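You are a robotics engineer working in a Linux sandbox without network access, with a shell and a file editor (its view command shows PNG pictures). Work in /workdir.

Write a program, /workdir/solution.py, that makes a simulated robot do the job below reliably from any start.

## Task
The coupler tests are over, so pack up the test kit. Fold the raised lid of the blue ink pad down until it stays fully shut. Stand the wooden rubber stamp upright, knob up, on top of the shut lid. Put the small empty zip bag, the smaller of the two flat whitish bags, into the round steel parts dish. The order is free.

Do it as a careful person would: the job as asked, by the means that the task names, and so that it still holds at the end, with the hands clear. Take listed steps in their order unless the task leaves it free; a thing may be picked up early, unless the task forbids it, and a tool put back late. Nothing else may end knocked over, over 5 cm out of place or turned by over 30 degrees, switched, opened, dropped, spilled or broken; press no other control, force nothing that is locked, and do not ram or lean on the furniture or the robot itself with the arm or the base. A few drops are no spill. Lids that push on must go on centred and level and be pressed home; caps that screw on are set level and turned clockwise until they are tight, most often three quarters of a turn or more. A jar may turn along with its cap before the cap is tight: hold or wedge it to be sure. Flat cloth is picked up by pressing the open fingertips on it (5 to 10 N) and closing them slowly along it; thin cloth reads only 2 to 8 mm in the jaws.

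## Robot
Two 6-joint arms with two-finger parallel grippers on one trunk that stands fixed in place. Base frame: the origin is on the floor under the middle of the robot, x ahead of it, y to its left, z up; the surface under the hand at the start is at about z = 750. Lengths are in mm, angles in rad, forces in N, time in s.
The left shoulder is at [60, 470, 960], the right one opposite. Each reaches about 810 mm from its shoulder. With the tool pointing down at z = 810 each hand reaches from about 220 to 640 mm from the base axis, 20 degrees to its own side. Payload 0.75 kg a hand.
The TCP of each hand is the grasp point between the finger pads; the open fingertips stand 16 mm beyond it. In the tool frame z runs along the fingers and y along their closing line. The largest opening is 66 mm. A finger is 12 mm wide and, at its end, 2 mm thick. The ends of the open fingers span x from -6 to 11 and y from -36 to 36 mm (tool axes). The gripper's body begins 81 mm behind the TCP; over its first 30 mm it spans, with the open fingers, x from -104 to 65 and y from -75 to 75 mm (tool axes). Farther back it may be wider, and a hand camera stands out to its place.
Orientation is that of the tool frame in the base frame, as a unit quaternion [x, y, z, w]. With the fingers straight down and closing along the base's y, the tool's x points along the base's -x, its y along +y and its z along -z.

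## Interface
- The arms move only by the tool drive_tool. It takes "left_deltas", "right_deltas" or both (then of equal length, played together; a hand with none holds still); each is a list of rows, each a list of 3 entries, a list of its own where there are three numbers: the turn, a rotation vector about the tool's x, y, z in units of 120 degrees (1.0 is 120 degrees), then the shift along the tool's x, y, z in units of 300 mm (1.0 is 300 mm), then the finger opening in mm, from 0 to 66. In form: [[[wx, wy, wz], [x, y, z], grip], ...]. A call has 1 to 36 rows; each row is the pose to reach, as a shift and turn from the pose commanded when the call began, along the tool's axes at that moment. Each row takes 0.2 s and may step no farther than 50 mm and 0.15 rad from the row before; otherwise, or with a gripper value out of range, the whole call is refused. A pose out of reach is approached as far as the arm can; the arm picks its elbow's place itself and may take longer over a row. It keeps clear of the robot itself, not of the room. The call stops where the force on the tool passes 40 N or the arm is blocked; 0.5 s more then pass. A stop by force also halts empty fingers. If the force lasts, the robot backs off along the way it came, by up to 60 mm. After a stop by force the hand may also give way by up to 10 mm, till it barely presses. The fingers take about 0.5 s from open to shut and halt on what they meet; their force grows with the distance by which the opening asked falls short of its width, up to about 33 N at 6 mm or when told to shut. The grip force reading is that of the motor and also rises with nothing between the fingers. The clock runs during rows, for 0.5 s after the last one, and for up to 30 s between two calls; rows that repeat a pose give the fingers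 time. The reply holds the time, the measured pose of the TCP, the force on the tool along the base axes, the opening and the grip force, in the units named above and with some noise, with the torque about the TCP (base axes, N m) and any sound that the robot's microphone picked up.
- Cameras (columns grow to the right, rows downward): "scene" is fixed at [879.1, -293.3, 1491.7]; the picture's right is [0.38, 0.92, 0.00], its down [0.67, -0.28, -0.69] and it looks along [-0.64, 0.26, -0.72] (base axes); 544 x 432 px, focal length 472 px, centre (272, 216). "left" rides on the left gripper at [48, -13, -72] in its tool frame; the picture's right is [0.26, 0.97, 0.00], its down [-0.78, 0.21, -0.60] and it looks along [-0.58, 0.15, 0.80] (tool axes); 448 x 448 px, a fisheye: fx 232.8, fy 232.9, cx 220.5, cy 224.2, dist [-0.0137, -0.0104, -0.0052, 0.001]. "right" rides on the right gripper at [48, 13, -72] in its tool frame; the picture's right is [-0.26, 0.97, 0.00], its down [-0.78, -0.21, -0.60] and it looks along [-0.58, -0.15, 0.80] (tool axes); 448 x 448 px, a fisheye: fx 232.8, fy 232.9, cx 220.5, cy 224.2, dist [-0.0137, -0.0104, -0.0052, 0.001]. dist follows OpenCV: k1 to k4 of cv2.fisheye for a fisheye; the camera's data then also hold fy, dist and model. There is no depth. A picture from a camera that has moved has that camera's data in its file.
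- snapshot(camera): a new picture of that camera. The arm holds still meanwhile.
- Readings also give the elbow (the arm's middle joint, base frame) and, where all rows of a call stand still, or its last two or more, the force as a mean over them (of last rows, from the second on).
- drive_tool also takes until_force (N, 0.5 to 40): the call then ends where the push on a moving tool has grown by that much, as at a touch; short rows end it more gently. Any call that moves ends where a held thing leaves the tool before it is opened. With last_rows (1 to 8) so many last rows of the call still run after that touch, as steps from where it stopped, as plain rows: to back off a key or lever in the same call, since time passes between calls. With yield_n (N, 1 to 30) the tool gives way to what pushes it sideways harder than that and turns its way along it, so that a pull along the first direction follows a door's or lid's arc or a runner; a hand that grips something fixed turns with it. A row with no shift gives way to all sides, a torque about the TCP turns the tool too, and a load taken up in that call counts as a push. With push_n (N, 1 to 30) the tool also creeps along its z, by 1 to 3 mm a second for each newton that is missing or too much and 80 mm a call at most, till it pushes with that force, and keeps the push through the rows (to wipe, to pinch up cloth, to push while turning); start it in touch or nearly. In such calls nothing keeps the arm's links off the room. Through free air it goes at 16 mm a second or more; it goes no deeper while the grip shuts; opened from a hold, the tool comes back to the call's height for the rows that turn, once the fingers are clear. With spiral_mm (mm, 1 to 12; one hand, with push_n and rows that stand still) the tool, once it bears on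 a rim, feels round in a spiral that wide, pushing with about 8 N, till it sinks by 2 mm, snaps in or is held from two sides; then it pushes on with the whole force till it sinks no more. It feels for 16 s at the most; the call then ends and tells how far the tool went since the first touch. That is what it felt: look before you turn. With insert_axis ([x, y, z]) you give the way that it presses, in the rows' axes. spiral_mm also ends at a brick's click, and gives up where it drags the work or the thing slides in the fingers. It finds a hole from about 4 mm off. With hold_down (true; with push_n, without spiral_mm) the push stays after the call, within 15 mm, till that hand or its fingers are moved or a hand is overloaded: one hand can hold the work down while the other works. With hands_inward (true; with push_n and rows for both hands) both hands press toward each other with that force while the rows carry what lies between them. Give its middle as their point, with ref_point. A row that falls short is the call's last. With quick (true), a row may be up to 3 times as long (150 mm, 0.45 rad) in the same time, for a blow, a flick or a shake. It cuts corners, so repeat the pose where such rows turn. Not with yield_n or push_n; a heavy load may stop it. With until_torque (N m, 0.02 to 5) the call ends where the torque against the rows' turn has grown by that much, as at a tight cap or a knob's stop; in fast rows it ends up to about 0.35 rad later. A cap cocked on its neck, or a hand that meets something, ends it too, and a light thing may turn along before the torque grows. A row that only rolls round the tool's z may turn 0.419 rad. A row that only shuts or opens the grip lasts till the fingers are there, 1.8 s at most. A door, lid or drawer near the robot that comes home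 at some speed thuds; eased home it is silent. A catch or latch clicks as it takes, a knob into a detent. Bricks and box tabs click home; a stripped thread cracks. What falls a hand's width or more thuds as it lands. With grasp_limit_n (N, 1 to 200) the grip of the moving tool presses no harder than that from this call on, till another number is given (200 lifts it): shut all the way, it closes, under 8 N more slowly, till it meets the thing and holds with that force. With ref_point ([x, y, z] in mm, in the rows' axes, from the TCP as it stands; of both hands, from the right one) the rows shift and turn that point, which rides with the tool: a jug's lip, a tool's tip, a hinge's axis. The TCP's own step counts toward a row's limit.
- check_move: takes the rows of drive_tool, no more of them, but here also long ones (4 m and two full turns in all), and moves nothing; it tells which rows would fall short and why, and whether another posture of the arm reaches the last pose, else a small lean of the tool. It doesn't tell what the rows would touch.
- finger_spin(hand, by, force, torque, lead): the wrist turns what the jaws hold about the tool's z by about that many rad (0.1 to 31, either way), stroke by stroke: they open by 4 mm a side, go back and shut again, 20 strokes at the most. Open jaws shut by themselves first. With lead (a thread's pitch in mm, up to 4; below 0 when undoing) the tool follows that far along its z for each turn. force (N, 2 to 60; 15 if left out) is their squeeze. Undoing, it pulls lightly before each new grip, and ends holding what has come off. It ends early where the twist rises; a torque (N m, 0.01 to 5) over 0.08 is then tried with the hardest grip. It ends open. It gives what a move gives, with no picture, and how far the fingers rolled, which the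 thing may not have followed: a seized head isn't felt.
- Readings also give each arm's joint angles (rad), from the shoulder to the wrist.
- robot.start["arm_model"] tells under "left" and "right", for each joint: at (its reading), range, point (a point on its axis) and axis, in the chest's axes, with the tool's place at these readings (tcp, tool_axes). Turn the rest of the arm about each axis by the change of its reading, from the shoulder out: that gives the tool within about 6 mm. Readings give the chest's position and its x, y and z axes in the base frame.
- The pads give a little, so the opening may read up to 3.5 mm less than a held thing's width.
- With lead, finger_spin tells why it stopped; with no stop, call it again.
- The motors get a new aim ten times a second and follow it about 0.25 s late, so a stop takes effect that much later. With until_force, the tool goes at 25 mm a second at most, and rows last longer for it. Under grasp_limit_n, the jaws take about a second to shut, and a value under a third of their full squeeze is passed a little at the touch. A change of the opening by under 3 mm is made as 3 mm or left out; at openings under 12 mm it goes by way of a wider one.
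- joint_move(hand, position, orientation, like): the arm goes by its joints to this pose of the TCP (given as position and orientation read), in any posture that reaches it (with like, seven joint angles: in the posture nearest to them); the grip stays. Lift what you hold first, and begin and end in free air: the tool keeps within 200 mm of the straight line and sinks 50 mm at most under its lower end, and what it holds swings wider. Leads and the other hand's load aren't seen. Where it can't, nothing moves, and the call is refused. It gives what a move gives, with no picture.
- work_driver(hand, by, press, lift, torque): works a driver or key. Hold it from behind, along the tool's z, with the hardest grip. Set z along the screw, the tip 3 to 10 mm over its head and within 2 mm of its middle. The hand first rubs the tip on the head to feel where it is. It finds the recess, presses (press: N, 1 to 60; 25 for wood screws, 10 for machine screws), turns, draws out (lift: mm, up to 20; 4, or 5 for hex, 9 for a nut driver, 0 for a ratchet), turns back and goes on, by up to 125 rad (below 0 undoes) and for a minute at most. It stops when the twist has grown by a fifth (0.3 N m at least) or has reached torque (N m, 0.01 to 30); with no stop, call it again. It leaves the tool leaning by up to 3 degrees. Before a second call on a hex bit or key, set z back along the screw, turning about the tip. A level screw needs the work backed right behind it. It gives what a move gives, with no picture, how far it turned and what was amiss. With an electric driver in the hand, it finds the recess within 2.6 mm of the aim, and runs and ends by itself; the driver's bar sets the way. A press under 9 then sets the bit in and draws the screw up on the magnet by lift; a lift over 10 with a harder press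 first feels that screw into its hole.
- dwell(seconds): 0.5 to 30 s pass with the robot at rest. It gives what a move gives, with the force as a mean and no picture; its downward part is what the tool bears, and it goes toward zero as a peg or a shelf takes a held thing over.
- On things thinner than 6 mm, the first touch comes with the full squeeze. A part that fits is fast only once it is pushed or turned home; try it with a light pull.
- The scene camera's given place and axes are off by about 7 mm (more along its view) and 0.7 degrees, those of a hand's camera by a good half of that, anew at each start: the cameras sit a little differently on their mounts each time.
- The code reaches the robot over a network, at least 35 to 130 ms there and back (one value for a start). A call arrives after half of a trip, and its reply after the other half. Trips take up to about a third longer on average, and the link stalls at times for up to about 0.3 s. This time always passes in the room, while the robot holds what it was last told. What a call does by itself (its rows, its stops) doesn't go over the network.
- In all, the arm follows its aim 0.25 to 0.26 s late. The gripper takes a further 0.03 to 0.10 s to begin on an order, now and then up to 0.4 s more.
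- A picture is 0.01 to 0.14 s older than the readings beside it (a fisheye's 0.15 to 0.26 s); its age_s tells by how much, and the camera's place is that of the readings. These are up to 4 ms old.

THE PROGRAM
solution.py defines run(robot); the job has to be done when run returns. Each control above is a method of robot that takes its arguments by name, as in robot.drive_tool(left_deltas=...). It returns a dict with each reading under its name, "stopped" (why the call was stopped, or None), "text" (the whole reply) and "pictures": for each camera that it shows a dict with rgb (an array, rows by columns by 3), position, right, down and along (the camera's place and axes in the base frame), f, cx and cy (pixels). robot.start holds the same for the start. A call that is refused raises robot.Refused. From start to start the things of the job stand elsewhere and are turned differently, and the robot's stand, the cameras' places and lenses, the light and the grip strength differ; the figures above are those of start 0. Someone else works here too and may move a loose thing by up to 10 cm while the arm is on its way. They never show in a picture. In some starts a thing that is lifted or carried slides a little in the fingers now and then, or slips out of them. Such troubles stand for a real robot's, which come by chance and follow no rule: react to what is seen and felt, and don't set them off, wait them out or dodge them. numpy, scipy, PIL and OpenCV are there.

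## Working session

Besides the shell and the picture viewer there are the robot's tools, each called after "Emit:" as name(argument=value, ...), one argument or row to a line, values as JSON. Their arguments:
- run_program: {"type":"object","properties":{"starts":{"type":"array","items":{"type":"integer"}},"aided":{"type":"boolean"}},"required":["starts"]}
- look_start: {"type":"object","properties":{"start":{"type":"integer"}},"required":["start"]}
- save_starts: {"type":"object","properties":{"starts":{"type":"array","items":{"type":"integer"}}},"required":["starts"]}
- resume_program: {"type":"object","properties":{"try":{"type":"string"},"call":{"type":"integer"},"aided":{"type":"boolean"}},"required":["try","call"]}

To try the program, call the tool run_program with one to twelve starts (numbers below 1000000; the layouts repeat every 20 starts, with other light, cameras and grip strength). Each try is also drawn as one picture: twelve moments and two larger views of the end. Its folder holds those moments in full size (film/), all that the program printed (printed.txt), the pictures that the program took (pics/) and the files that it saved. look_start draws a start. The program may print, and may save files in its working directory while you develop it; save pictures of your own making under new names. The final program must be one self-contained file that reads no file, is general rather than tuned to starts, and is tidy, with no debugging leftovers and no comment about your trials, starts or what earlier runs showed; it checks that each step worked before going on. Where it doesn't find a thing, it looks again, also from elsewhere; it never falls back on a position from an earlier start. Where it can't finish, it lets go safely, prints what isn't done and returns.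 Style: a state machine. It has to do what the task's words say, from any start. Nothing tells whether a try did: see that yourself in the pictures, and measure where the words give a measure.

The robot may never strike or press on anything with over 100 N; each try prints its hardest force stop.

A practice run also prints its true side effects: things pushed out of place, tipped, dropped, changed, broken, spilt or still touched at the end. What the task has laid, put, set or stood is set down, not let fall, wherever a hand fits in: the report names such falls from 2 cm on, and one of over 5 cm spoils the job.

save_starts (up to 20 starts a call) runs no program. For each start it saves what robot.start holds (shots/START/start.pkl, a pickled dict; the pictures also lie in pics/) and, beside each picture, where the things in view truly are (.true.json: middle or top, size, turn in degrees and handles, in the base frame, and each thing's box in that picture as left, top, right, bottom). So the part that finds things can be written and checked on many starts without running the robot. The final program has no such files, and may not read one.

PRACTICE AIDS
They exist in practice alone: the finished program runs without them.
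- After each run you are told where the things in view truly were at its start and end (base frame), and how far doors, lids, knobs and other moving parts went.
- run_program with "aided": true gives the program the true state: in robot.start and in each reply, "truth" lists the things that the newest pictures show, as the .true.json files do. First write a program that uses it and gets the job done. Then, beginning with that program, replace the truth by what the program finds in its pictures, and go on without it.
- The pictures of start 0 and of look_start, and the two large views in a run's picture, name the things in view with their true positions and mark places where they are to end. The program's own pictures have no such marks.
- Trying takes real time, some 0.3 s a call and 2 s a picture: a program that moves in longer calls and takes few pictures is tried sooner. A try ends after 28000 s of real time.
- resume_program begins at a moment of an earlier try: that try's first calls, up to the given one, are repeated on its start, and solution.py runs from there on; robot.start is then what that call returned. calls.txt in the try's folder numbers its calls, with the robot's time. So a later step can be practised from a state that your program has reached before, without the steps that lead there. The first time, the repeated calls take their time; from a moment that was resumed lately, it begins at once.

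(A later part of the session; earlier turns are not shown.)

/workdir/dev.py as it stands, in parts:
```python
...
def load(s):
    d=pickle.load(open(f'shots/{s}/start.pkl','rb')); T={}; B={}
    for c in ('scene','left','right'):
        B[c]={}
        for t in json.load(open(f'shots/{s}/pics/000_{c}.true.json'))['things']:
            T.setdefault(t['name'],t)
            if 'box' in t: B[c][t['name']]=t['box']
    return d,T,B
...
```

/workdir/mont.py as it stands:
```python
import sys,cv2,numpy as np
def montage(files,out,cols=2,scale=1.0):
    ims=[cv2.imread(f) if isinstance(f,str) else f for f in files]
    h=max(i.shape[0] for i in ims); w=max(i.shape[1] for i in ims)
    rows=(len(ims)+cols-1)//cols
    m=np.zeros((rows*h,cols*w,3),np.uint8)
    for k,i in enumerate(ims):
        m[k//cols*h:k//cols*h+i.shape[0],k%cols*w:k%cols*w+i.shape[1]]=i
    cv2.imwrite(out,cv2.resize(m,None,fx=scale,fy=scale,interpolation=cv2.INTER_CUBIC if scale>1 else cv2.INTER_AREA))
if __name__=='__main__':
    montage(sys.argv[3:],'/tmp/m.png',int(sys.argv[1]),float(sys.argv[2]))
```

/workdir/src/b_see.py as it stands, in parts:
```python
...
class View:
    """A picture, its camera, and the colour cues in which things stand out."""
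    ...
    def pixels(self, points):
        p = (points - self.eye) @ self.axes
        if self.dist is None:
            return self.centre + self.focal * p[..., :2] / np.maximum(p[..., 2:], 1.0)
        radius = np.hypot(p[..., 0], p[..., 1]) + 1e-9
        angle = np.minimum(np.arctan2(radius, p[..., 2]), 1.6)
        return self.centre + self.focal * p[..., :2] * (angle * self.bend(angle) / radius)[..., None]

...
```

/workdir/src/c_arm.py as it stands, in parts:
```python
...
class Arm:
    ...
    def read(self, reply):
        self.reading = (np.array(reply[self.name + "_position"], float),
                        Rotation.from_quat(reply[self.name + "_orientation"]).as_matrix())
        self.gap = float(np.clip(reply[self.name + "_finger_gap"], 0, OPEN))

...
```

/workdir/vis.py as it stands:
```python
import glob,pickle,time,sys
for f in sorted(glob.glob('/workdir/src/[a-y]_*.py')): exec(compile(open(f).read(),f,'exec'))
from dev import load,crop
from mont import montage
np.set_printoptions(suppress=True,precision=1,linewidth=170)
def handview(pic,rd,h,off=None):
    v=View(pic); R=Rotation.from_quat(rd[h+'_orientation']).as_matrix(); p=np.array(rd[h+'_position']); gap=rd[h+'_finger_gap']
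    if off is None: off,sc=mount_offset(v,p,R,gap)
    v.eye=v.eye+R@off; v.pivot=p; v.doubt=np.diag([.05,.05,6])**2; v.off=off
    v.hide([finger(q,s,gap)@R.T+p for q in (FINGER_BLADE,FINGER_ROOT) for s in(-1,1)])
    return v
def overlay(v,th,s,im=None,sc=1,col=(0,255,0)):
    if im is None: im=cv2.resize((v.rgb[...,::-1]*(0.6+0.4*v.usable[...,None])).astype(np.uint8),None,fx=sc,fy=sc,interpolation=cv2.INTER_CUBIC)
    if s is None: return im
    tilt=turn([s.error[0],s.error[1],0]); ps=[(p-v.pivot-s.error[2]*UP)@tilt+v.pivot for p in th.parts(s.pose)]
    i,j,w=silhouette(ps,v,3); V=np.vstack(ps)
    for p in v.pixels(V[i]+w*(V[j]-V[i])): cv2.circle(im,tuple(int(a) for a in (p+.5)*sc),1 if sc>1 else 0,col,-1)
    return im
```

Emit:
run_program(
  starts=[0,11,13],
  aided=true,
)

```text
start 0: the program crashed; ended at 43 s after 37 calls; force stops 1, the hardest at 47 N; side effects: ink pad lid is still touched; picture: runs/008_start0/film.png
truly, at the start (base frame, mm): ink pad lid middle [336.0, 201.0, 790.0], turned to 110.5 degrees (shut 0.0, open 178.0); rubber stamp middle [278.0, -85.0, 788.0], turned -59.0 degrees; ink pad middle [281.0, 193.0, 757.0], turned -82.0 degrees; zip bag middle [613.0, -102.0, 754.0], its own corners [[586.0, -79.0, 753.0], [594.0, -131.0, 754.0], [639.0, -124.0, 754.0], [632.0, -73.0, 753.0]], 100% lying open; dish top [267.0, -262.0, 764.0], turned -137.0 degrees; tweezers middle [503.0, 234.0, 757.0], turned -58.0 degrees; tweezers leg middle [505.0, 239.0, 757.0], turned to -0.0 degrees (shut 0.0, open 5.0); steel parts dish middle [267.0, -262.0, 771.0], turned -137.0 degrees; black height gauge middle [529.0, -39.0, 763.0], turned -154.0 degrees; scratched height gauge middle [545.0, 19.0, 759.0], turned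 180.0 degrees; studded height gauge middle [566.0, -16.0, 759.0], turned -82.0 degrees; cross screwdriver middle [620.0, 410.0, 765.0], turned -4.0 degrees; grey height gauge middle [586.0, 26.0, 760.0], turned -53.0 degrees; desk lamp head middle [766.0, 179.0, 1170.0], turned to -0.0 degrees (shut -25.0, open 50.0); blister pack middle [643.0, 119.0, 756.0], turned -96.0 degrees
truly, at the end (base frame, mm): ink pad lid middle [282.0, 192.0, 766.0], turned to -0.0 degrees (shut 0.0, open 178.0); rubber stamp middle [278.0, -85.0, 788.0], turned -59.0 degrees; ink pad middle [282.0, 191.0, 757.0], turned -82.0 degrees; zip bag middle [613.0, -102.0, 754.0], its own corners [[586.0, -79.0, 753.0], [594.0, -131.0, 754.0], [639.0, -124.0, 754.0], [632.0, -73.0, 753.0]], 100% lying open; dish top [267.0, -262.0, 764.0], turned -137.0 degrees; tweezers middle [503.0, 234.0, 757.0], turned -58.0 degrees; model shunter middle [510.0, -535.0, 794.0], turned -90.0 degrees; sprue offcut middle [282.0, -264.0, 765.0], turned -117.0 degrees; coupler head middle [556.0, 44.0, 757.0], turned 138.0 degrees; steel parts dish middle [267.0, -262.0, 771.0], turned -137.0 degrees; sprue offcut middle [253.0, -259.0, 765.0], turned -102.0 degrees; whisker coupler middle [552.0, 35.0, 755.0], turned 26.0 degrees; scratched height gauge middle [545.0, 19.0, 759.0], turned 180.0 degrees; whisker coupler middle [565.0, 41.0, 760.0], turned 95.0 degrees; plastic coupler middle [570.0, 54.0, 757.0], turned -100.0 degrees; plain shank coupler middle [563.0, 39.0, 758.0], turned -73.0 degrees
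truly, parts that move: ink pad lid turns from 0 (shut) to 178 (open) degrees: 110.5 at the start, -0 to 110.5 on the way, -0 at the end; tweezers leg turns from 0 (shut) to 5 (open) degrees: -0 at the start, -0 to -0 on the way, -0 at the end; desk lamp head turns from -25 (shut) to 50 (open) degrees: -0 at the start, -0 to -0 on the way, -0 at the end; speed knob turns from 0 (shut) to 270 (open) degrees: 0 at the start, 0 to 0 on the way, 0 at the end
Traceback (most recent call last):
  File "solution.py", line 562, in run
    rep('press',a.nudge(a.position*[0,0,1]+P[-1]*[1,1,0]-3*UP,R,step=3))
                ~~~~~~~^^^^^^^^^^^^^^^^^^^^^^^^^^^^^^^^^^^^^^^^^^^^^^^^
  File "solution.py", line 508, in nudge
    return self.drive(self.line(self.aim, end, step) + [end], grip)
           ~~~~~~~~~~^^^^^^^^^^^^^^^^^^^^^^^^^^^^^^^^^^^^^^^^^^^^^^
  File "solution.py", line 489, in drive
    raise Blocked(reply["stopped"])
<run_path>.Blocked: stopped in row 3 (left hand): the force on the tool passed its limit at 47 N (the readings are from after the stop); the commanded pose is now the measured one

start 11: the program ran to its end; ended at 82 s after 70 calls; force stops 0; side effects: none; picture: runs/008_start11/film.png
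truly, at the start (base frame, mm): ink pad lid middle [338.0, 148.0, 790.0], turned to 110.5 degrees (shut 0.0, open 178.0); rubber stamp middle [327.0, -197.0, 788.0], turned -109.0 degrees; ink pad middle [344.0, 93.0, 757.0], turned 6.0 degrees; zip bag middle [663.0, -252.0, 754.0], its own corners [[636.0, -229.0, 753.0], [644.0, -281.0, 754.0], [689.0, -274.0, 754.0], [682.0, -223.0, 753.0]], 100% lying open; dish top [345.0, -467.0, 764.0], turned 136.0 degrees; sprue offcut middle [348.0, -453.0, 765.0], turned 171.0 degrees; black height gauge middle [579.0, -189.0, 763.0], turned -154.0 degrees; tweezers middle [553.0, 84.0, 757.0], turned -58.0 degrees; steel parts dish middle [345.0, -467.0, 771.0], turned 136.0 degrees; tweezers leg middle [555.0, 89.0, 757.0], turned to -0.0 degrees (shut 0.0, open 5.0); studded height gauge middle [616.0, -166.0, 759.0], turned -82.0 degrees; scratched height gauge middle [595.0, -131.0, 759.0], turned 180.0 degrees; whisker coupler middle [615.0, -109.0, 760.0], turned 95.0 degrees; grey height gauge middle [636.0, -124.0, 760.0], turned -53.0 degrees; leaflet bag middle [630.0, -420.0, 753.0], its own corners [[590.0, -379.0, 753.0], [586.0, -456.0, 753.0], [669.0, -462.0, 753.0], [674.0, -384.0, 753.0]], 100% lying open; trip pin coupler middle [661.0, -169.0, 756.0], turned -153.0 degrees
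truly, at the end (base frame, mm): ink pad lid middle [341.0, 95.0, 766.0], turned to -0.0 degrees (shut 0.0, open 178.0); rubber stamp middle [344.0, 97.0, 806.0], turned -88.0 degrees; ink pad middle [341.0, 95.0, 757.0], turned 5.0 degrees; zip bag middle [663.0, -252.0, 754.0], its own corners [[636.0, -229.0, 753.0], [644.0, -281.0, 754.0], [689.0, -274.0, 754.0], [682.0, -223.0, 753.0]], 100% lying open; dish top [345.0, -467.0, 764.0], turned 136.0 degrees; tweezers middle [553.0, 84.0, 757.0], turned -58.0 degrees; tweezers leg middle [555.0, 89.0, 757.0], turned to -0.0 degrees (shut 0.0, open 5.0); test card middle [350.0, 750.0, 750.0], turned -84.0 degrees; spring capsule middle [593.0, -112.0, 758.0], turned -42.0 degrees; small screwdriver middle [590.0, 405.0, 754.0], turned 28.0 degrees; capsule cap middle [572.0, -140.0, 758.0], turned 172.0 degrees; coupler head middle [606.0, -106.0, 757.0], turned 138.0 degrees; spring capsule middle [571.0, -147.0, 758.0], turned 172.0 degrees; whisker coupler middle [615.0, -109.0, 760.0], turned 95.0 degrees; whisker coupler middle [602.0, -115.0, 755.0], turned 26.0 degrees; plastic coupler middle [620.0, -96.0, 757.0], turned -100.0 degrees
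truly, parts that move: ink pad lid turns from 0 (shut) to 178 (open) degrees: 110.5 at the start, -0 to 110.5 on the way, -0 at the end; tweezers leg turns from 0 (shut) to 5 (open) degrees: -0 at the start, -0 to -0 on the way, -0 at the end

start 13: the program ran to its end; ended at 92 s after 73 calls; force stops 0; side effects: ink pad was pushed out of place; picture: runs/008_start13/film.png
truly, at the start (base frame, mm): ink pad lid middle [319.0, 158.0, 790.0], turned to 110.5 degrees (shut 0.0, open 178.0); rubber stamp middle [397.0, -80.0, 788.0], turned 149.0 degrees; ink pad middle [294.0, 109.0, 757.0], turned -27.0 degrees; zip bag middle [663.0, -152.0, 754.0], its own corners [[636.0, -129.0, 753.0], [644.0, -181.0, 754.0], [689.0, -174.0, 754.0], [682.0, -123.0, 753.0]], 100% lying open; dish top [369.0, -242.0, 764.0], turned -117.0 degrees; sprue offcut middle [355.0, -244.0, 765.0], turned -82.0 degrees; steel parts dish middle [369.0, -242.0, 771.0], turned -117.0 degrees; sprue offcut middle [384.0, -239.0, 765.0], turned -97.0 degrees; tweezers middle [553.0, 184.0, 757.0], turned -58.0 degrees; tweezers leg middle [555.0, 189.0, 757.0], turned to -0.0 degrees (shut 0.0, open 5.0); black height gauge middle [579.0, -89.0, 763.0], turned -154.0 degrees; scratched height gauge middle [595.0, -31.0, 759.0], turned 180.0 degrees; studded height gauge middle [616.0, -66.0, 759.0], turned -82.0 degrees; grey height gauge middle [636.0, -24.0, 760.0], turned -53.0 degrees
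truly, at the end (base frame, mm): ink pad lid middle [301.0, 55.0, 757.0], turned to 171.2 degrees (shut 0.0, open 178.0); rubber stamp middle [287.0, -6.0, 802.0], turned 151.0 degrees; ink pad middle [281.0, -15.0, 757.0], turned -16.0 degrees; zip bag middle [663.0, -152.0, 754.0], its own corners [[636.0, -129.0, 753.0], [644.0, -181.0, 754.0], [689.0, -174.0, 754.0], [682.0, -123.0, 753.0]], 100% lying open; dish top [369.0, -242.0, 764.0], turned -117.0 degrees; sprue offcut middle [355.0, -244.0, 765.0], turned -82.0 degrees; steel parts dish middle [369.0, -242.0, 771.0], turned -117.0 degrees; sprue offcut middle [384.0, -239.0, 765.0], turned -97.0 degrees; capsule cap middle [572.0, -40.0, 758.0], turned 172.0 degrees; spring capsule middle [571.0, -47.0, 758.0], turned 172.0 degrees; black height gauge middle [579.0, -89.0, 763.0], turned -154.0 degrees; spring capsule middle [593.0, -12.0, 758.0], turned -42.0 degrees; small screwdriver middle [590.0, 505.0, 754.0], turned 28.0 degrees; scratched height gauge middle [595.0, -31.0, 759.0], turned 180.0 degrees; whisker coupler middle [602.0, -15.0, 755.0], turned 26.0 degrees; trip pin coupler middle [602.0, -83.0, 756.0], turned 93.0 degrees
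truly, parts that move: ink pad lid turns from 0 (shut) to 178 (open) degrees: 110.5 at the start, 110.5 to 171.2 on the way, 171.2 at the end; tweezers leg turns from 0 (shut) to 5 (open) degrees: -0 at the start, -0 to -0 on the way, -0 at the end; speed knob turns from 0 (shut) to 270 (open) degrees: 0 at the start, 0 to 0 on the way, 0 at the end
```

```bash
cd /workdir && cat runs/008_start11/out.txt; echo; cat runs/008_start13/out.txt | head -34; cat runs/008_start0/out.txt; tail -5 runs/008_start0/calls.txt | cut -c1-400
```

```text
lean 0.0 x.u -1.0
0 tip [-50.6  27.9  25. ] aim-pos [-0.8 -0.6 -2.9] lid 110.3 pad [0. 0. 0.] 0.0 0 F [-8.4, 9.4, 1.9] []
1 tip [-42.1  29.1  34.2] aim-pos [ 0.2 -1.6 -2.4] lid 105.4 pad [0. 0. 0.] 0.0 0 F [-8.3, 8.4, 1.3] []
2 tip [-35.4  30.5  40.8] aim-pos [-0.3 -0.6 -4. ] lid 101.2 pad [ 0. -1.  0.] -1.0 0 F [-9.6, 9.7, 1.9] []
3 tip [-31.7  30.2  43.8] aim-pos [-0.6 -0.6 -4.2] lid 98.8 pad [ 0. -1.  0.] -1.0 0 F [-10.0, 11.2, 1.5] []
4 tip [-24.9  30.4  47.6] aim-pos [-0.9 -0.9 -4.2] lid 94.2 pad [ 0. -1.  0.] -1.0 0 F [-10.7, 11.0, 1.1] []
5 tip [-18.9  29.9  51.6] aim-pos [-1.   0.  -4.6] lid 90.5 pad [ 0. -1.  0.] -1.0 0 F [-10.1, 11.3, 1.6] []
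6 tip [-14.5  29.8  54.9] aim-pos [-0.7 -0.8 -5. ] lid 87.7 pad [ 0. -1.  0.] -1.0 0 F [-9.9, 10.9, 0.9] []
7 tip [-1.9 30.5 55.1] aim-pos [-1.2 -0.5 -4.6] lid 77.4 pad [ 0. -1.  0.] -1.0 0 F [-10.5, 11.4, 2.6] []
8 tip [ 3.6 29.7 55.6] aim-pos [-0.9 -0.4 -4.7] lid 73.1 pad [ 0. -1.  0.] -1.0 0 F [-10.6, 12.8, 0.6] []
9 tip [ 9.7 30.2 54.1] aim-pos [-1.1 -0.2 -4. ] lid 66.7 pad [ 0. -1.  0.] -1.0 0 F [-10.1, 12.1, 1.9] []
10 tip [14.4 29.9 54.4] aim-pos [-0.9 -0.8 -4.9] lid 62.6 pad [ 0. -1.  0.] -1.0 0 F [-10.9, 13.1, 1.5] []
11 tip [20.1 29.7 51.9] aim-pos [-0.6 -1.3 -5.2] lid 56.4 pad [ 0. -1.  0.] -1.0 0 F [-10.1, 13.1, 0.8] []
12 tip [26.5 29.7 48.5] aim-pos [-0.4 -0.5 -4.5] lid 49.1 pad [ 0. -1.  0.] -1.0 0 F [-10.8, 13.2, 1.4] []
13 tip [31.3 31.1 46.4] aim-pos [-1.5 -0.2 -4.7] lid 44.5 pad [ 0. -1.  0.] -1.0 0 F [-10.9, 13.6, 1.6] []
14 tip [34.6 28.8 42. ] aim-pos [-0.2 -1.  -3.9] lid 39.2 pad [ 0. -1.  0.] -1.0 0 F [-9.7, 12.4, 2.6] []
15 tip [40.9 31.5 39.4] aim-pos [-1.9 -0.  -4.5] lid 33.1 pad [ 0. -1.  0.] -1.0 0 F [-11.2, 13.5, 1.0] []
16 tip [42.2 28.7 34.1] aim-pos [-0.4 -1.3 -4.2] lid 28.1 pad [ 0. -1.  0.] -1.0 0 F [-8.2, 10.1, 3.8] []
17 tip [46.8 30.4 29.6] aim-pos [-0.8 -1.5 -4.1] lid 22.3 pad [ 0. -1.  0.] -1.0 0 F [-9.5, 12.3, 2.8] []
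18 tip [49.4 29.8 24.6] aim-pos [-0.5 -1.9 -4.1] lid 16.9 pad [ 0. -1.  0.] -1.0 0 F [-9.0, 12.7, 4.2] []
19 tip [52.7 30.4 20.3] aim-pos [-1.  -1.4 -5.2] lid 11.8 pad [ 0. -1.  0.] -1.0 0 F [-9.6, 11.3, 4.8] []
20 tip [53.7 29.7 13. ] aim-pos [-0.7 -1.5 -4.5] lid 5.0 pad [ 0. -1.  0.] -1.0 0 F [-9.2, 11.5, 5.3] []
21 tip [54.7 29.9  8.9] aim-pos [-0.6 -1.8 -5.4] lid 1.0 pad [ 0. -1.  0.] -1.0 0 F [-9.6, 12.7, 4.3] []
press tip [55.7 30.4  7.9] aim-pos [-1.1 -1.2 -7.4] lid -0.0 pad [ 1. -1.  0.] -1.0 0 F [-9.2, 12.6, 8.0] []
press tip [57.  31.2  7.9] aim-pos [ -2.4   0.7 -10.4] lid -0.0 pad [ 2. -2.  0.] -1.0 0 F [-6.1, 7.8, 10.4] []
press tip [57.7 31.9  7.8] aim-pos [ -4.6   3.1 -13.3] lid -0.0 pad [ 2. -3.  0.] -1.0 0 F [5.3, -5.3, 12.8] []
press tip [57.7 32.   7.8] aim-pos [ -6.9   5.6 -16.3] lid -0.0 pad [ 2. -4.  0.] -1.0 0 F [7.8, -9.1, 15.3] []
press tip [57.5 31.9  7.9] aim-pos [ -9.1   7.8 -19.4] lid -0.0 pad [ 2. -4.  0.] -1.0 0 F [9.8, -10.3, 16.0] []
press tip [57.2 31.7  7.9] aim-pos [-11.    9.8 -22.4] lid -0.0 pad [ 2. -4.  0.] -1.0 0 F [11.1, -12.3, 16.8] []
up tip [50.4 26.4 31.7] aim-pos [ 4.1 -4.2 16.3] lid -0.0 pad [-3.  3.  0.] -1.0 0 F [0.8, -1.5, -8.1] []
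wait tip [50.4 26.4 31.7] aim-pos [ 4.1 -4.2 16.3] lid -0.0 pad [-3.  3.  0.] -1.0 0 F [4.2, -4.1, -8.1] []
right 0.3141592653589793
shut [ 329.9 -193.7  807.9] gap 23.4 4.4 F [2.8, 2.1, 4.5] {'centre': [325.0, -196.0, 789.0], 'yaw': -109.0, 'tilt': 3, 'foot_top_z': [750.0, 827.0]} []
lift [ 329.9 -193.2  838.5] gap 22.8 3.1 F [-1.7, -0.2, -10.8] {'centre': [326.0, -196.0, 821.0], 'yaw': -107.0, 'tilt': 3, 'foot_top_z': [781.0, 860.0]} []
carry [345.6  97.1 846.1] gap 22.8 2.7 F [-12.0, -26.7, -0.4] {'centre': [344.0, 94.0, 830.0], 'yaw': -89.0, 'tilt': 5, 'foot_top_z': [790.0, 869.0]} []
near [343.3 100.9 832.8] gap 22.8 3.0 F [-12.7, -26.6, 0.2] {'centre': [342.0, 98.0, 816.0], 'yaw': -88.0, 'tilt': 5, 'foot_top_z': [777.0, 856.0]} []
down [343.4 101.7 831.8] gap 22.8 2.8 F [-5.6, -11.8, 2.1] {'centre': [342.0, 99.0, 815.0], 'yaw': -89.0, 'tilt': 6, 'foot_top_z': [775.0, 855.0]} []
down [342.2 100.2 826.1] gap 22.8 2.7 F [6.4, 9.2, 3.6] {'centre': [341.0, 97.0, 810.0], 'yaw': -89.0, 'tilt': 5, 'foot_top_z': [770.0, 849.0]} []
down [342.4 100.4 824.6] gap 22.8 2.8 F [4.8, 7.0, 3.1] {'centre': [341.0, 97.0, 808.0], 'yaw': -88.0, 'tilt': 5, 'foot_top_z': [768.0, 848.0]} []
down [342.5 101.  824. ] gap 22.8 3.0 F [2.3, 5.9, 4.2] {'centre': [341.0, 98.0, 807.0], 'yaw': -88.0, 'tilt': 5, 'foot_top_z': [768.0, 847.0]} []
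down [342.   99.9 819.4] gap 22.0 1.8 F [2.4, 4.9, 3.5] {'centre': [341.0, 97.0, 807.0], 'yaw': -88.0, 'tilt': 5, 'foot_top_z': [768.0, 846.0]} []
open [341.7 100.  819.3] gap 40.2 0.0 F [4.3, 7.1, 0.6] {'centre': [344.0, 97.0, 806.0], 'yaw': -88.0, 'tilt': 0, 'foot_top_z': [768.0, 844.0]} []
open [341.1  99.2 819. ] gap 66.0 0.0 F [-6.9, -14.6, -0.9] {'centre': [344.0, 97.0, 806.0], 'yaw': -88.0, 'tilt': 0, 'foot_top_z': [768.0, 844.0]} []
up [340.4  95.6 858. ] gap 66.0 0.0 F [-0.6, -0.5, -8.3] {'centre': [344.0, 97.0, 806.0], 'yaw': -88.0, 'tilt': 0, 'foot_top_z': [768.0, 844.0]} []

lean 0.0 x.u -0.9999999999999999
0 tip [-49.8  -2.2  23.9] aim-pos [-2.2  0.6 -0.9] lid 114.2 pad [  6. -68.   0.] 12.0 0 F [-1.0, 2.8, -1.3] []
1 tip [-42.4  -5.2  27.7] aim-pos [ 1.8 -2.9  6.1] lid 114.2 pad [  6. -68.   0.] 12.0 0 F [-3.6, 2.2, -6.2] []
2 tip [-36.8  -1.   36.7] aim-pos [ 2.6 -3.8  8.6] lid 114.2 pad [  6. -68.   0.] 12.0 0 F [-0.3, 1.5, -8.4] []
3 tip [-32.2  -0.2  43.3] aim-pos [ 2.5 -4.3  8.9] lid 114.2 pad [  6. -68.   0.] 12.0 0 F [0.7, 1.0, -9.0] []
4 tip [-24.6   0.4  47.7] aim-pos [ 2.2 -4.1  8.8] lid 114.2 pad [  6. -68.   0.] 12.0 0 F [-0.4, 0.9, -8.8] []
5 tip [-20.   -0.2  50.3] aim-pos [ 2.3 -4.3  9.7] lid 114.2 pad [  6. -68.   0.] 12.0 0 F [0.3, 1.1, -8.9] []
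6 tip [-13.7   0.6  54.6] aim-pos [ 1.8 -4.   9.6] lid 114.2 pad [  6. -68.   0.] 12.0 0 F [0.1, 0.6, -9.4] []
7 tip [-0.9  1.7 60.1] aim-pos [ 0.9 -2.1  5. ] lid 114.2 pad [  6. -68.   0.] 12.0 0 F [-2.2, 2.7, -6.4] []
8 tip [ 4.6  0.7 60.1] aim-pos [ 0.7 -0.9  0.4] lid 114.2 pad [  6. -68.   0.] 12.0 0 F [1.0, 0.0, 0.8] []
9 tip [ 9.   0.7 59.8] aim-pos [-0.1 -1.  -4.7] lid 114.2 pad [  6. -68.   0.] 12.0 0 F [-5.7, 9.3, 2.3] []
10 tip [14.6 -0.6 53. ] aim-pos [ 0.2 -1.7 -4.2] lid 114.2 pad [  6. -68.   0.] 12.0 0 F [-6.1, 9.1, 3.1] []
11 tip [20.6  0.7 51.7] aim-pos [-0.4 -1.4 -4.2] lid 114.2 pad [  6. -68.   0.] 12.0 0 F [-7.3, 10.9, 2.4] []
12 tip [26.  -0.4 48.9] aim-pos [ 0.  -1.5 -3.9] lid 114.2 pad [  6. -68.   0.] 12.0 0 F [-6.5, 11.0, 2.9] []
13 tip [30.3  0.7 46.3] aim-pos [-0.8 -1.6 -4. ] lid 114.0 pad [  6. -69.   0.] 12.0 0 F [-6.8, 10.0, 3.0] []
14 tip [36.2 -0.4 43.4] aim-pos [-0.1 -1.3 -4.7] lid 117.5 pad [  3. -77.   0.] 12.0 0 F [-5.7, 11.5, 3.9] []
15 tip [39.5  0.1 38.4] aim-pos [-0.4 -1.5 -4.3] lid 122.6 pad [  0. -86.   0.] 12.0 0 F [-5.5, 10.6, 3.4] []
16 tip [43.4  0.1 34. ] aim-pos [-0.6 -1.7 -3.8] lid 127.2 pad [ -2. -93.   0.] 12.0 0 F [-6.5, 10.9, 3.8] []
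17 tip [46.9 -0.5 29.3] aim-pos [-0.1 -2.  -3.4] lid 132.2 pad [  -5. -101.    0.] 12.0 0 F [-6.0, 10.8, 3.9] []
18 tip [49.8  0.8 25.8] aim-pos [-0.9 -1.6 -4.6] lid 135.7 pad [  -7. -106.    0.] 12.0 0 F [-5.6, 10.5, 3.4] []
19 tip [52.9  0.9 20.3] aim-pos [-1.3 -0.5 -5.7] lid 141.3 pad [  -9. -112.    0.] 12.0 0 F [-2.5, 6.1, 5.4] []
20 tip [54.6  1.3 14.4] aim-pos [-2.1  0.7 -6.4] lid 146.7 pad [ -11. -117.    0.] 11.0 0 F [-0.4, 3.5, 5.0] []
21 tip [56.1  0.9  8.7] aim-pos [-2.5  2.1 -7.1] lid 152.1 pad [ -12. -120.    0.] 11.0 0 F [1.8, -2.5, 5.3] []
press tip [55.7  0.1  6. ] aim-pos [-2.3  2.7 -7.4] lid 155.2 pad [ -12. -121.    0.] 12.0 0 F [0.2, -0.9, 5.0] []
press tip [55.5  0.   3. ] aim-pos [-2.1  3.2 -7.4] lid 159.3 pad [ -13. -122.    0.] 12.0 0 F [1.5, -1.4, 5.0] []
press tip [55.5  0.2 -0.4] aim-pos [-2.   3.7 -7. ] lid 163.5 pad [ -13. -123.    0.] 11.0 0 F [1.5, -1.6, 6.3] []
press tip [55.2 -0.2 -3.5] aim-pos [-1.8  3.8 -6.9] lid 166.1 pad [ -13. -123.    0.] 11.0 0 F [0.2, -1.8, 5.2] []
press tip [54.9 -0.2 -5.7] aim-pos [-1.6  3.7 -7.7] lid 168.1 pad [ -13. -123.    0.] 11.0 0 F [0.2, -1.1, 5.4] []
press tip [54.9  0.1 -8.9] aim-pos [-1.7  3.6 -7.5] lid 170.9 pad [ -13. -124.    0.] 11.0 0 F [1.3, -1.8, 5.4] []
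up tip [52.6 -4.  35.9] aim-pos [ 2.5 -4.  12.1] lid 171.0 pad [ -13. -124.    0.] 11.0 0 F [-0.5, 0.9, -8.2] []
wait tip [52.6 -4.  35.9] aim-pos [ 2.5 -4.  12.1] lid 171.0 pad [ -13. -124.    0.] 11.0 0 F [0.3, -1.1, -7.5] []
right 0.0
shut [397.9 -78.4 805.4] gap 22.8 2.8 F [5.4, 6.2, 5.1] {'centre': [392.0, -77.0, 792.0], 'yaw': 149.0, 'tilt': 8, 'foot_top_z': [750.0, 834.0]} []
lift [398.3 -76.8 837.7] gap 22.6 2.8 F [-1.6, -1.5, -9.0] {'centre': [395.0, -74.0, 826.0], 'yaw': 147.0, 'tilt': 11, 'foot_top_z': [782.0, 869.0]} []
lean 0.0 x.u 1.0000000000000002
0 tip [-43.6  -0.4  24.7] aim-pos [-0.8 -0.4  2. ] lid 110.5 pad [0. 0. 0.] 0.0 0 F [6.5, -4.9, -1.5] []
1 tip [-36.2  -0.9  27.8] aim-pos [-0.4 -1.2  8.8] lid 110.5 pad [0. 0. 0.] 0.0 0 F [10.7, -8.6, -7.5] []
2 tip [-32.6  -0.   40.3] aim-pos [-1.3 -1.4  7.8] lid 109.5 pad [0. 0. 0.] 0.0 0 F [10.9, -9.2, -7.4] []
3 tip [-25.9  -0.2  43.1] aim-pos [-0.8 -1.5  8.3] lid 104.1 pad [0. 0. 0.] 0.0 0 F [11.1, -8.7, -6.6] []
4 tip [-20.7   0.4  48.7] aim-pos [-0.4 -1.1  7.2] lid 100.2 pad [0. 0. 0.] 0.0 0 F [11.1, -8.2, -6.7] []
5 tip [-16.6   0.6  50.6] aim-pos [-1.1 -0.6  7.8] lid 96.8 pad [0. 0. 0.] 0.0 0 F [10.8, -8.7, -6.6] []
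6 tip [-11.1   0.2  55. ] aim-pos [-1.3 -0.4  7.3] lid 92.9 pad [0. 0. 0.] 0.0 0 F [11.2, -10.1, -7.2] []
7 tip [-0.8 -1.4 55.8] aim-pos [ 0.3 -1.6  7. ] lid 84.8 pad [0. 0. 0.] 0.0 0 F [9.9, -8.7, -4.4] []
8 tip [ 2.8 -0.6 55.7] aim-pos [-0.5 -2.3  6.8] lid 81.2 pad [0. 0. 0.] 0.0 0 F [11.5, -8.9, -5.2] []
9 tip [10.4  0.2 54.3] aim-pos [ 0.5 -2.   7.2] lid 73.3 pad [0. 0. 0.] 0.0 0 F [10.1, -10.5, -5.1] []
10 tip [14.8  0.2 53.9] aim-pos [ 0.2 -1.8  6.8] lid 69.1 pad [0. 0. 0.] 0.0 0 F [10.5, -10.2, -5.7] []
11 tip [20.1  0.1 52.1] aim-pos [-0.2 -1.8  6.4] lid 63.2 pad [-1.  0.  0.] 0.0 0 F [10.5, -10.1, -5.3] []
12 tip [26.3  0.1 48.9] aim-pos [ 0.2 -1.6  6.7] lid 55.9 pad [-1.  0.  0.] 0.0 0 F [10.8, -9.6, -5.5] []
13 tip [30.2 -0.4 47. ] aim-pos [-0.4 -2.1  5.9] lid 51.1 pad [-1.  0.  0.] 0.0 0 F [10.0, -10.0, -6.1] []
14 tip [35.3  1.4 44.7] aim-pos [-0.8 -0.7  3.9] lid 45.3 pad [-1.  0.  0.] 0.0 0 F [9.5, -9.4, -3.5] []
15 tip [39.   1.9 41.2] aim-pos [-1.8  1.   1.5] lid 39.9 pad [-1.  0.  0.] 0.0 0 F [7.4, -7.0, -1.7] []
16 tip [43.5 -1.  36.2] aim-pos [-1.8 -0.  -0.2] lid 32.8 pad [-1.  0.  0.] 0.0 0 F [5.1, -6.0, 0.6] []
17 tip [45.5  2.4 34.8] aim-pos [-3.6  2.1 -5.4] lid 30.4 pad [-1.  0.  0.] 0.0 0 F [2.8, -1.5, 5.4] []
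18 tip [49.9  0.2 25.4] aim-pos [-3.6  2.4 -6.2] lid 18.8 pad [-1.  0.  0.] 0.0 0 F [3.0, -2.2, 5.8] []
19 tip [51.6 -0.2 19. ] aim-pos [-4.1  2.1 -5.9] lid 11.2 pad [-1.  0.  0.] 0.0 0 F [2.0, -1.2, 5.4] []
20 tip [54.4  0.5 13.6] aim-pos [-3.6  2.7 -5.8] lid 4.5 pad [-1.  0.  0.] 0.0 0 F [2.8, -1.5, 5.5] []
21 tip [54.4  0.8 10. ] aim-pos [-4.3  3.5 -7.8] lid -0.0 pad [0. 0. 0.] 0.0 0 F [1.2, 0.0, 11.3] ['heard: thud']
press tip [54.4  0.9  9.7] aim-pos [ -5.1   4.3 -10.5] lid -0.0 pad [0. 0. 0.] 0.0 0 F [3.5, -2.8, 19.7] []
press tip [54.3  1.2  9.7] aim-pos [ -5.9   5.3 -13.5] lid -0.0 pad [ 0. -1.  0.] 0.0 0 F [1.8, -1.1, 25.2] []
press tip [54.   1.6  9.6] aim-pos [ -7.1   6.8 -16.4] lid -0.0 pad [ 0. -1.  0.] 0.0 0 F [1.1, -0.6, 32.5] []
33 38.3 s drive_tool
34 39.5 s drive_tool
35 40.6 s drive_tool
36 41.7 s drive_tool
37 42.9 s drive_tool
```

View /workdir/runs/008_start13/film.png

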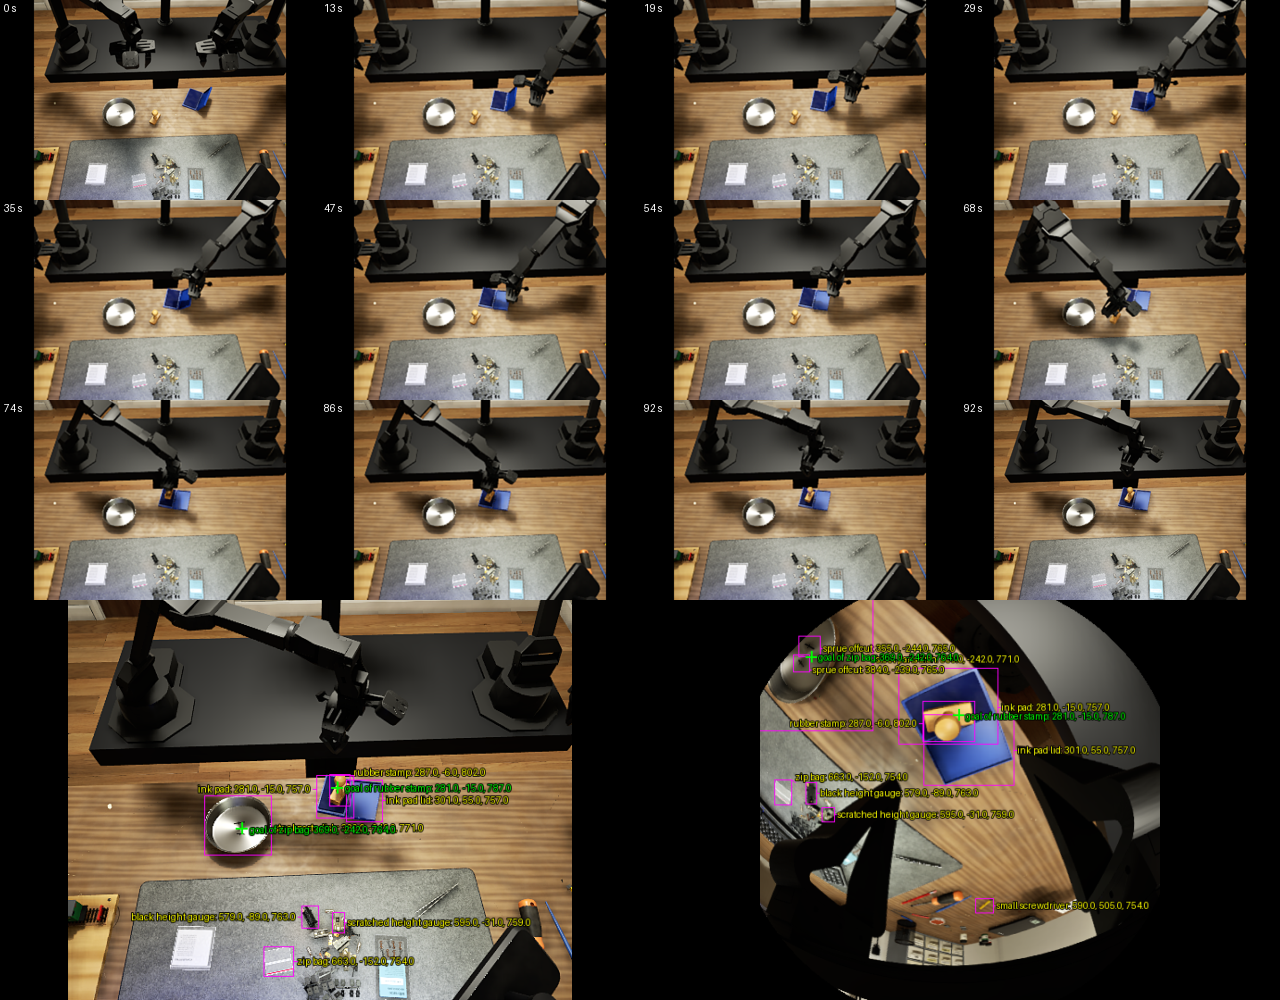

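```bash
cd /workdir && python3 -c "
import pickle,numpy as np
L=pickle.load(open('runs/008_start13/log.pkl','rb'))
for n,kw,r in L[:12]:
    T={t['name']:t for t in r.get('truth',[])}
    print(n,r.get('time_s'),r.get('left_position'),T.get('ink pad',{}).get('centre'),T.get('ink pad',{}).get('yaw'),T.get('ink pad lid',{}).get('now'))
"; cat runs/008_start13/out.txt | tail -14; cd runs/008_start13/pics; ls; python3 ../../../mont.py 3 1 $(ls *left.png | head -6)
```

```text
start 0.0 [332.0, 124.0, 1049.5] [294.0, 109.0, 757.0] -27.0 110.5
drive_tool 3.0 [332.0, 123.9, 1049.5] [294.0, 109.0, 757.0] -27.0 110.5
drive_tool 7.2 [333.1, 187.1, 906.5] [294.0, 109.0, 757.0] -27.0 110.5
snapshot None None [294.0, 109.0, 757.0] -27.0 110.5
drive_tool 8.9 [335.6, 185.4, 830.8] [294.0, 109.0, 757.0] -27.0 110.5
drive_tool 10.5 [334.3, 187.1, 800.4] [300.0, 49.0, 757.0] -16.0 114.2
drive_tool 11.5 [333.7, 187.8, 799.0] [300.0, 41.0, 757.0] -15.0 114.2
snapshot None None [300.0, 41.0, 757.0] -15.0 114.2
drive_tool 12.8 [330.6, 187.1, 798.9] [300.0, 41.0, 757.0] -15.0 114.2
drive_tool 14.5 [324.6, 181.8, 802.7] [300.0, 41.0, 757.0] -15.0 114.2
drive_tool 16.1 [325.8, 174.9, 811.7] [300.0, 41.0, 757.0] -15.0 114.2
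drive_tool 17.5 [324.5, 170.4, 818.3] [300.0, 41.0, 757.0] -15.0 114.2
wait tip [52.6 -4.  35.9] aim-pos [ 2.5 -4.  12.1] lid 171.0 pad [ -13. -124.    0.] 11.0 0 F [0.3, -1.1, -7.5] []
right 0.0
shut [397.9 -78.4 805.4] gap 22.8 2.8 F [5.4, 6.2, 5.1] {'centre': [392.0, -77.0, 792.0], 'yaw': 149.0, 'tilt': 8, 'foot_top_z': [750.0, 834.0]} []
lift [398.3 -76.8 837.7] gap 22.6 2.8 F [-1.6, -1.5, -9.0] {'centre': [395.0, -74.0, 826.0], 'yaw': 147.0, 'tilt': 11, 'foot_top_z': [782.0, 869.0]} []
carry [283.  -16.3 832.9] gap 22.6 2.7 F [10.8, 21.5, -4.3] {'centre': [278.0, -11.0, 822.0], 'yaw': 162.0, 'tilt': 12, 'foot_top_z': [778.0, 866.0]} []
near [281.5 -13.  828.7] gap 22.6 2.7 F [5.5, 10.6, 2.6] {'centre': [277.0, -7.0, 818.0], 'yaw': 162.0, 'tilt': 13, 'foot_top_z': [774.0, 862.0]} []
down [281.7 -12.5 828.5] gap 22.6 2.1 F [1.5, 1.7, 1.9] {'centre': [277.0, -7.0, 817.0], 'yaw': 162.0, 'tilt': 13, 'foot_top_z': [773.0, 862.0]} []
down [282.  -12.  828.4] gap 22.6 2.2 F [-1.4, -3.3, 3.6] {'centre': [277.0, -6.0, 817.0], 'yaw': 162.0, 'tilt': 13, 'foot_top_z': [773.0, 861.0]} []
down [282.2 -11.4 827.5] gap 22.6 2.4 F [2.3, 5.9, 5.2] {'centre': [277.0, -5.0, 816.0], 'yaw': 162.0, 'tilt': 13, 'foot_top_z': [772.0, 861.0]} []
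down [281.8 -12.5 824.2] gap 22.6 2.8 F [3.3, 6.1, 4.7] {'centre': [277.0, -6.0, 813.0], 'yaw': 162.0, 'tilt': 13, 'foot_top_z': [769.0, 857.0]} []
down [282.5 -11.9 822.7] gap 22.6 2.5 F [0.9, 2.5, 5.7] {'centre': [277.0, -6.0, 812.0], 'yaw': 162.0, 'tilt': 13, 'foot_top_z': [767.0, 856.0]} []
open [282.4 -12.1 822.3] gap 39.6 0.3 F [3.0, 6.0, 0.3] {'centre': [284.0, -4.0, 804.0], 'yaw': 151.0, 'tilt': 4, 'foot_top_z': [764.0, 844.0]} []
open [282.4 -12.2 822.2] gap 65.6 0.1 F [2.5, 6.7, 1.1] {'centre': [287.0, -6.0, 802.0], 'yaw': 151.0, 'tilt': 0, 'foot_top_z': [764.0, 840.0]} []
up [280.5 -15.7 866.6] gap 65.6 0.1 F [-0.8, -0.6, -8.4] {'centre': [287.0, -6.0, 802.0], 'yaw': 151.0, 'tilt': 0, 'foot_top_z': [764.0, 840.0]} []
000_left.json
000_left.png
000_right.json
000_right.png
000_scene.json
000_scene.png
004_left.json
004_left.png
008_left.json
008_left.png
021_left.json
021_left.png
029_left.json
029_left.png
046_left.json
046_left.png
048_left.json
048_left.png
054_right.json
054_right.png
056_right.json
056_right.png
059_right.json
059_right.png
062_right.json
062_right.png
065_right.json
065_right.png
068_right.json
068_right.png
079_right.json
079_right.png
084_right.json
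084_right.png
087_right.json
087_right.png
088_scene.json
088_scene.png
```

View /tmp/m.png

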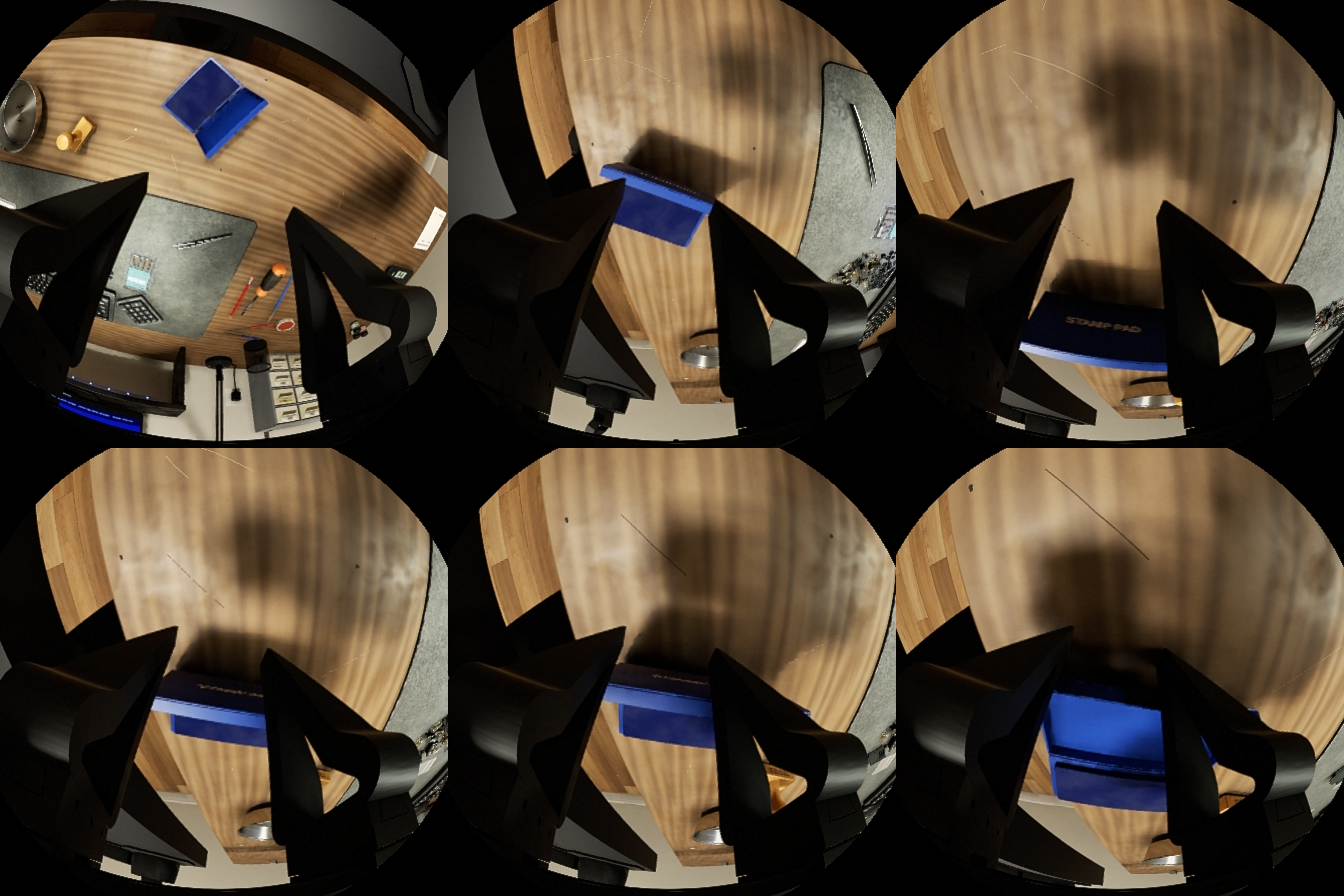

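```bash
cd /workdir && python3 mont.py 5 0.7 $(ls runs/008_start0/pics/*left.png | tail -n +2| head -5) runs/008_start0/pics/000_left.png $(ls runs/008_start11/pics/*left.png | tail -n +2) $(ls runs/008_start11/pics/*right.png | tail -n +2)
```

```text
(no output)
```

View /tmp/m.png

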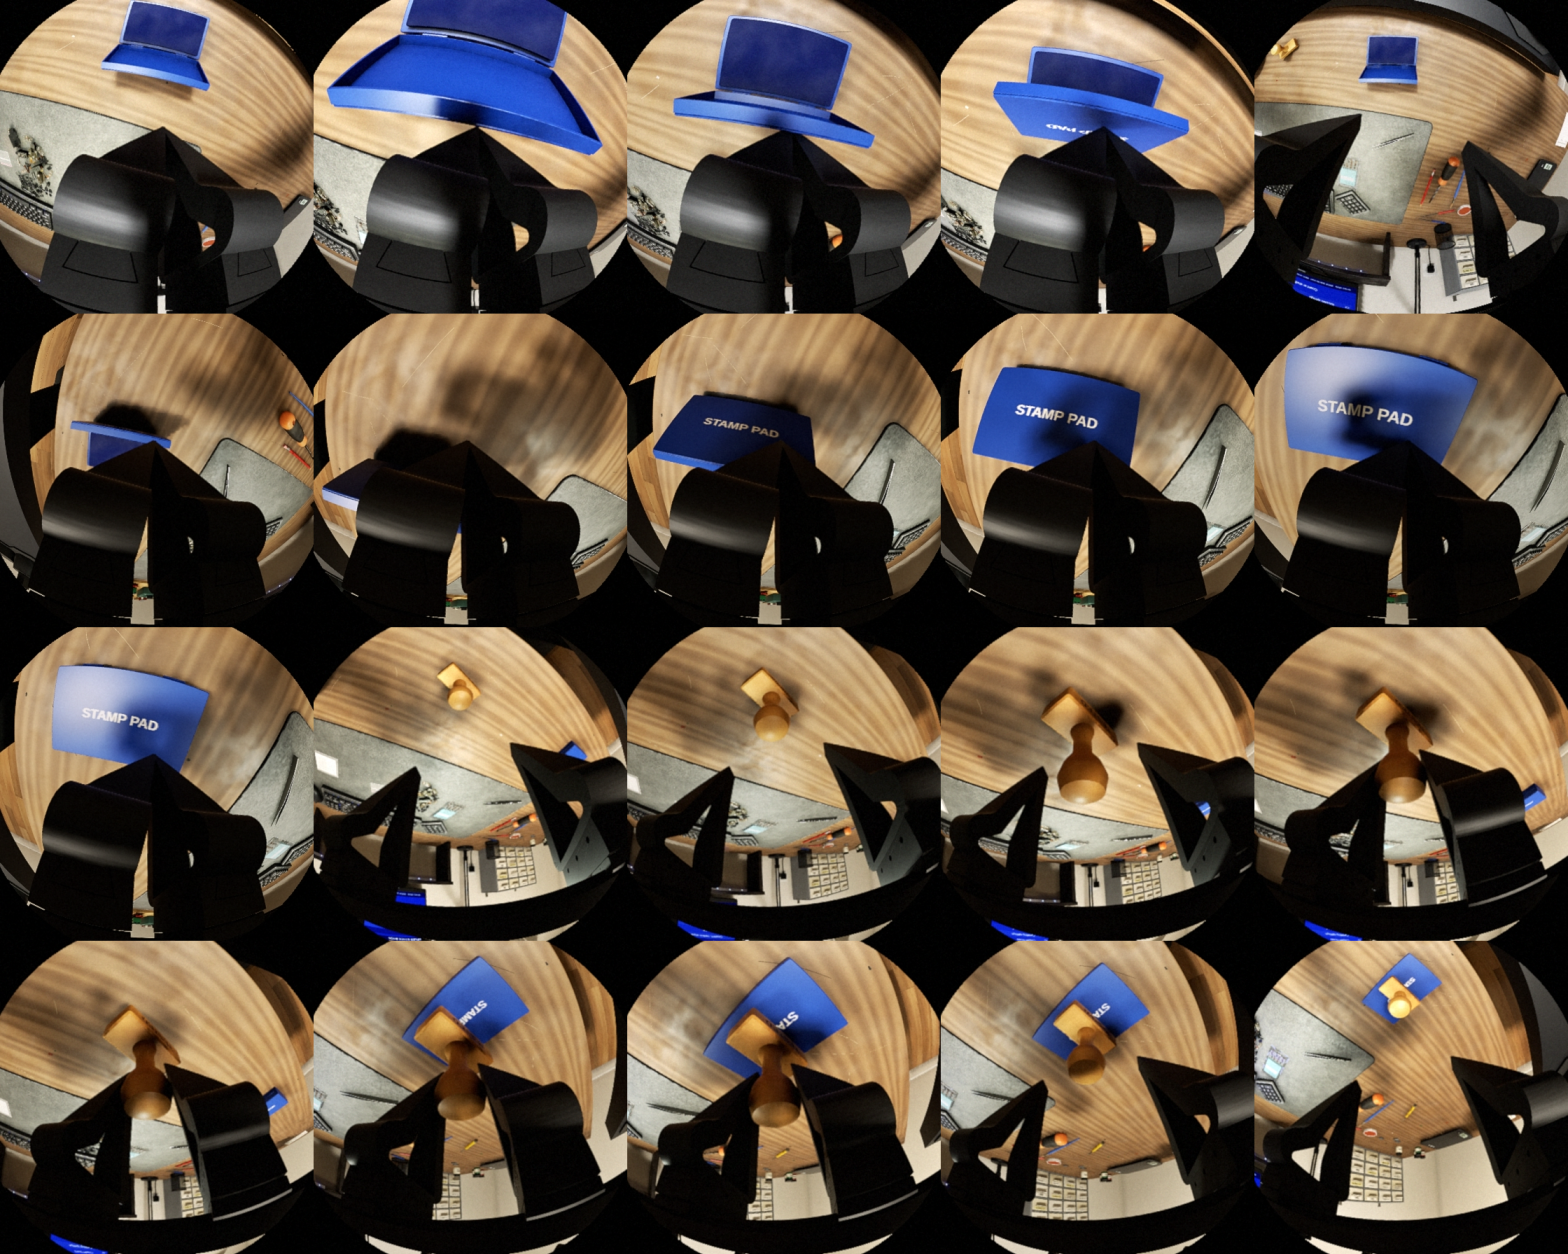

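```bash
cd /workdir && cat > t8.py <<'EOF'
exec(open('vis.py').read())
ims=[]
for s in range(0,30):
    d,T,B=load(s)
    c=np.array(T['zip bag']['centre'])
    for cam in('scene','right'):
        v=View(d['pictures'][cam]) if cam=='scene' else handview(d['pictures'][cam],d,cam)
        g=np.stack(np.meshgrid(np.arange(-75,75,1.),np.arange(-75,75,1.),indexing='ij'),-1)
        P=np.concatenate([g,np.zeros((150,150,1))],-1)+c
        px=v.pixels(P).astype(np.float32)
        im=cv2.remap(v.rgb,px[...,0],px[...,1],cv2.INTER_CUBIC).clip(0,255).astype(np.uint8)[...,::-1].copy()
        cv2.putText(im,str(s),(2,12),0,0.4,(0,255,0))
        ims.append(im)
montage(ims,'/tmp/m.png',10,1.0)
EOF
python3 t8.py
```

```text
(no output)
```

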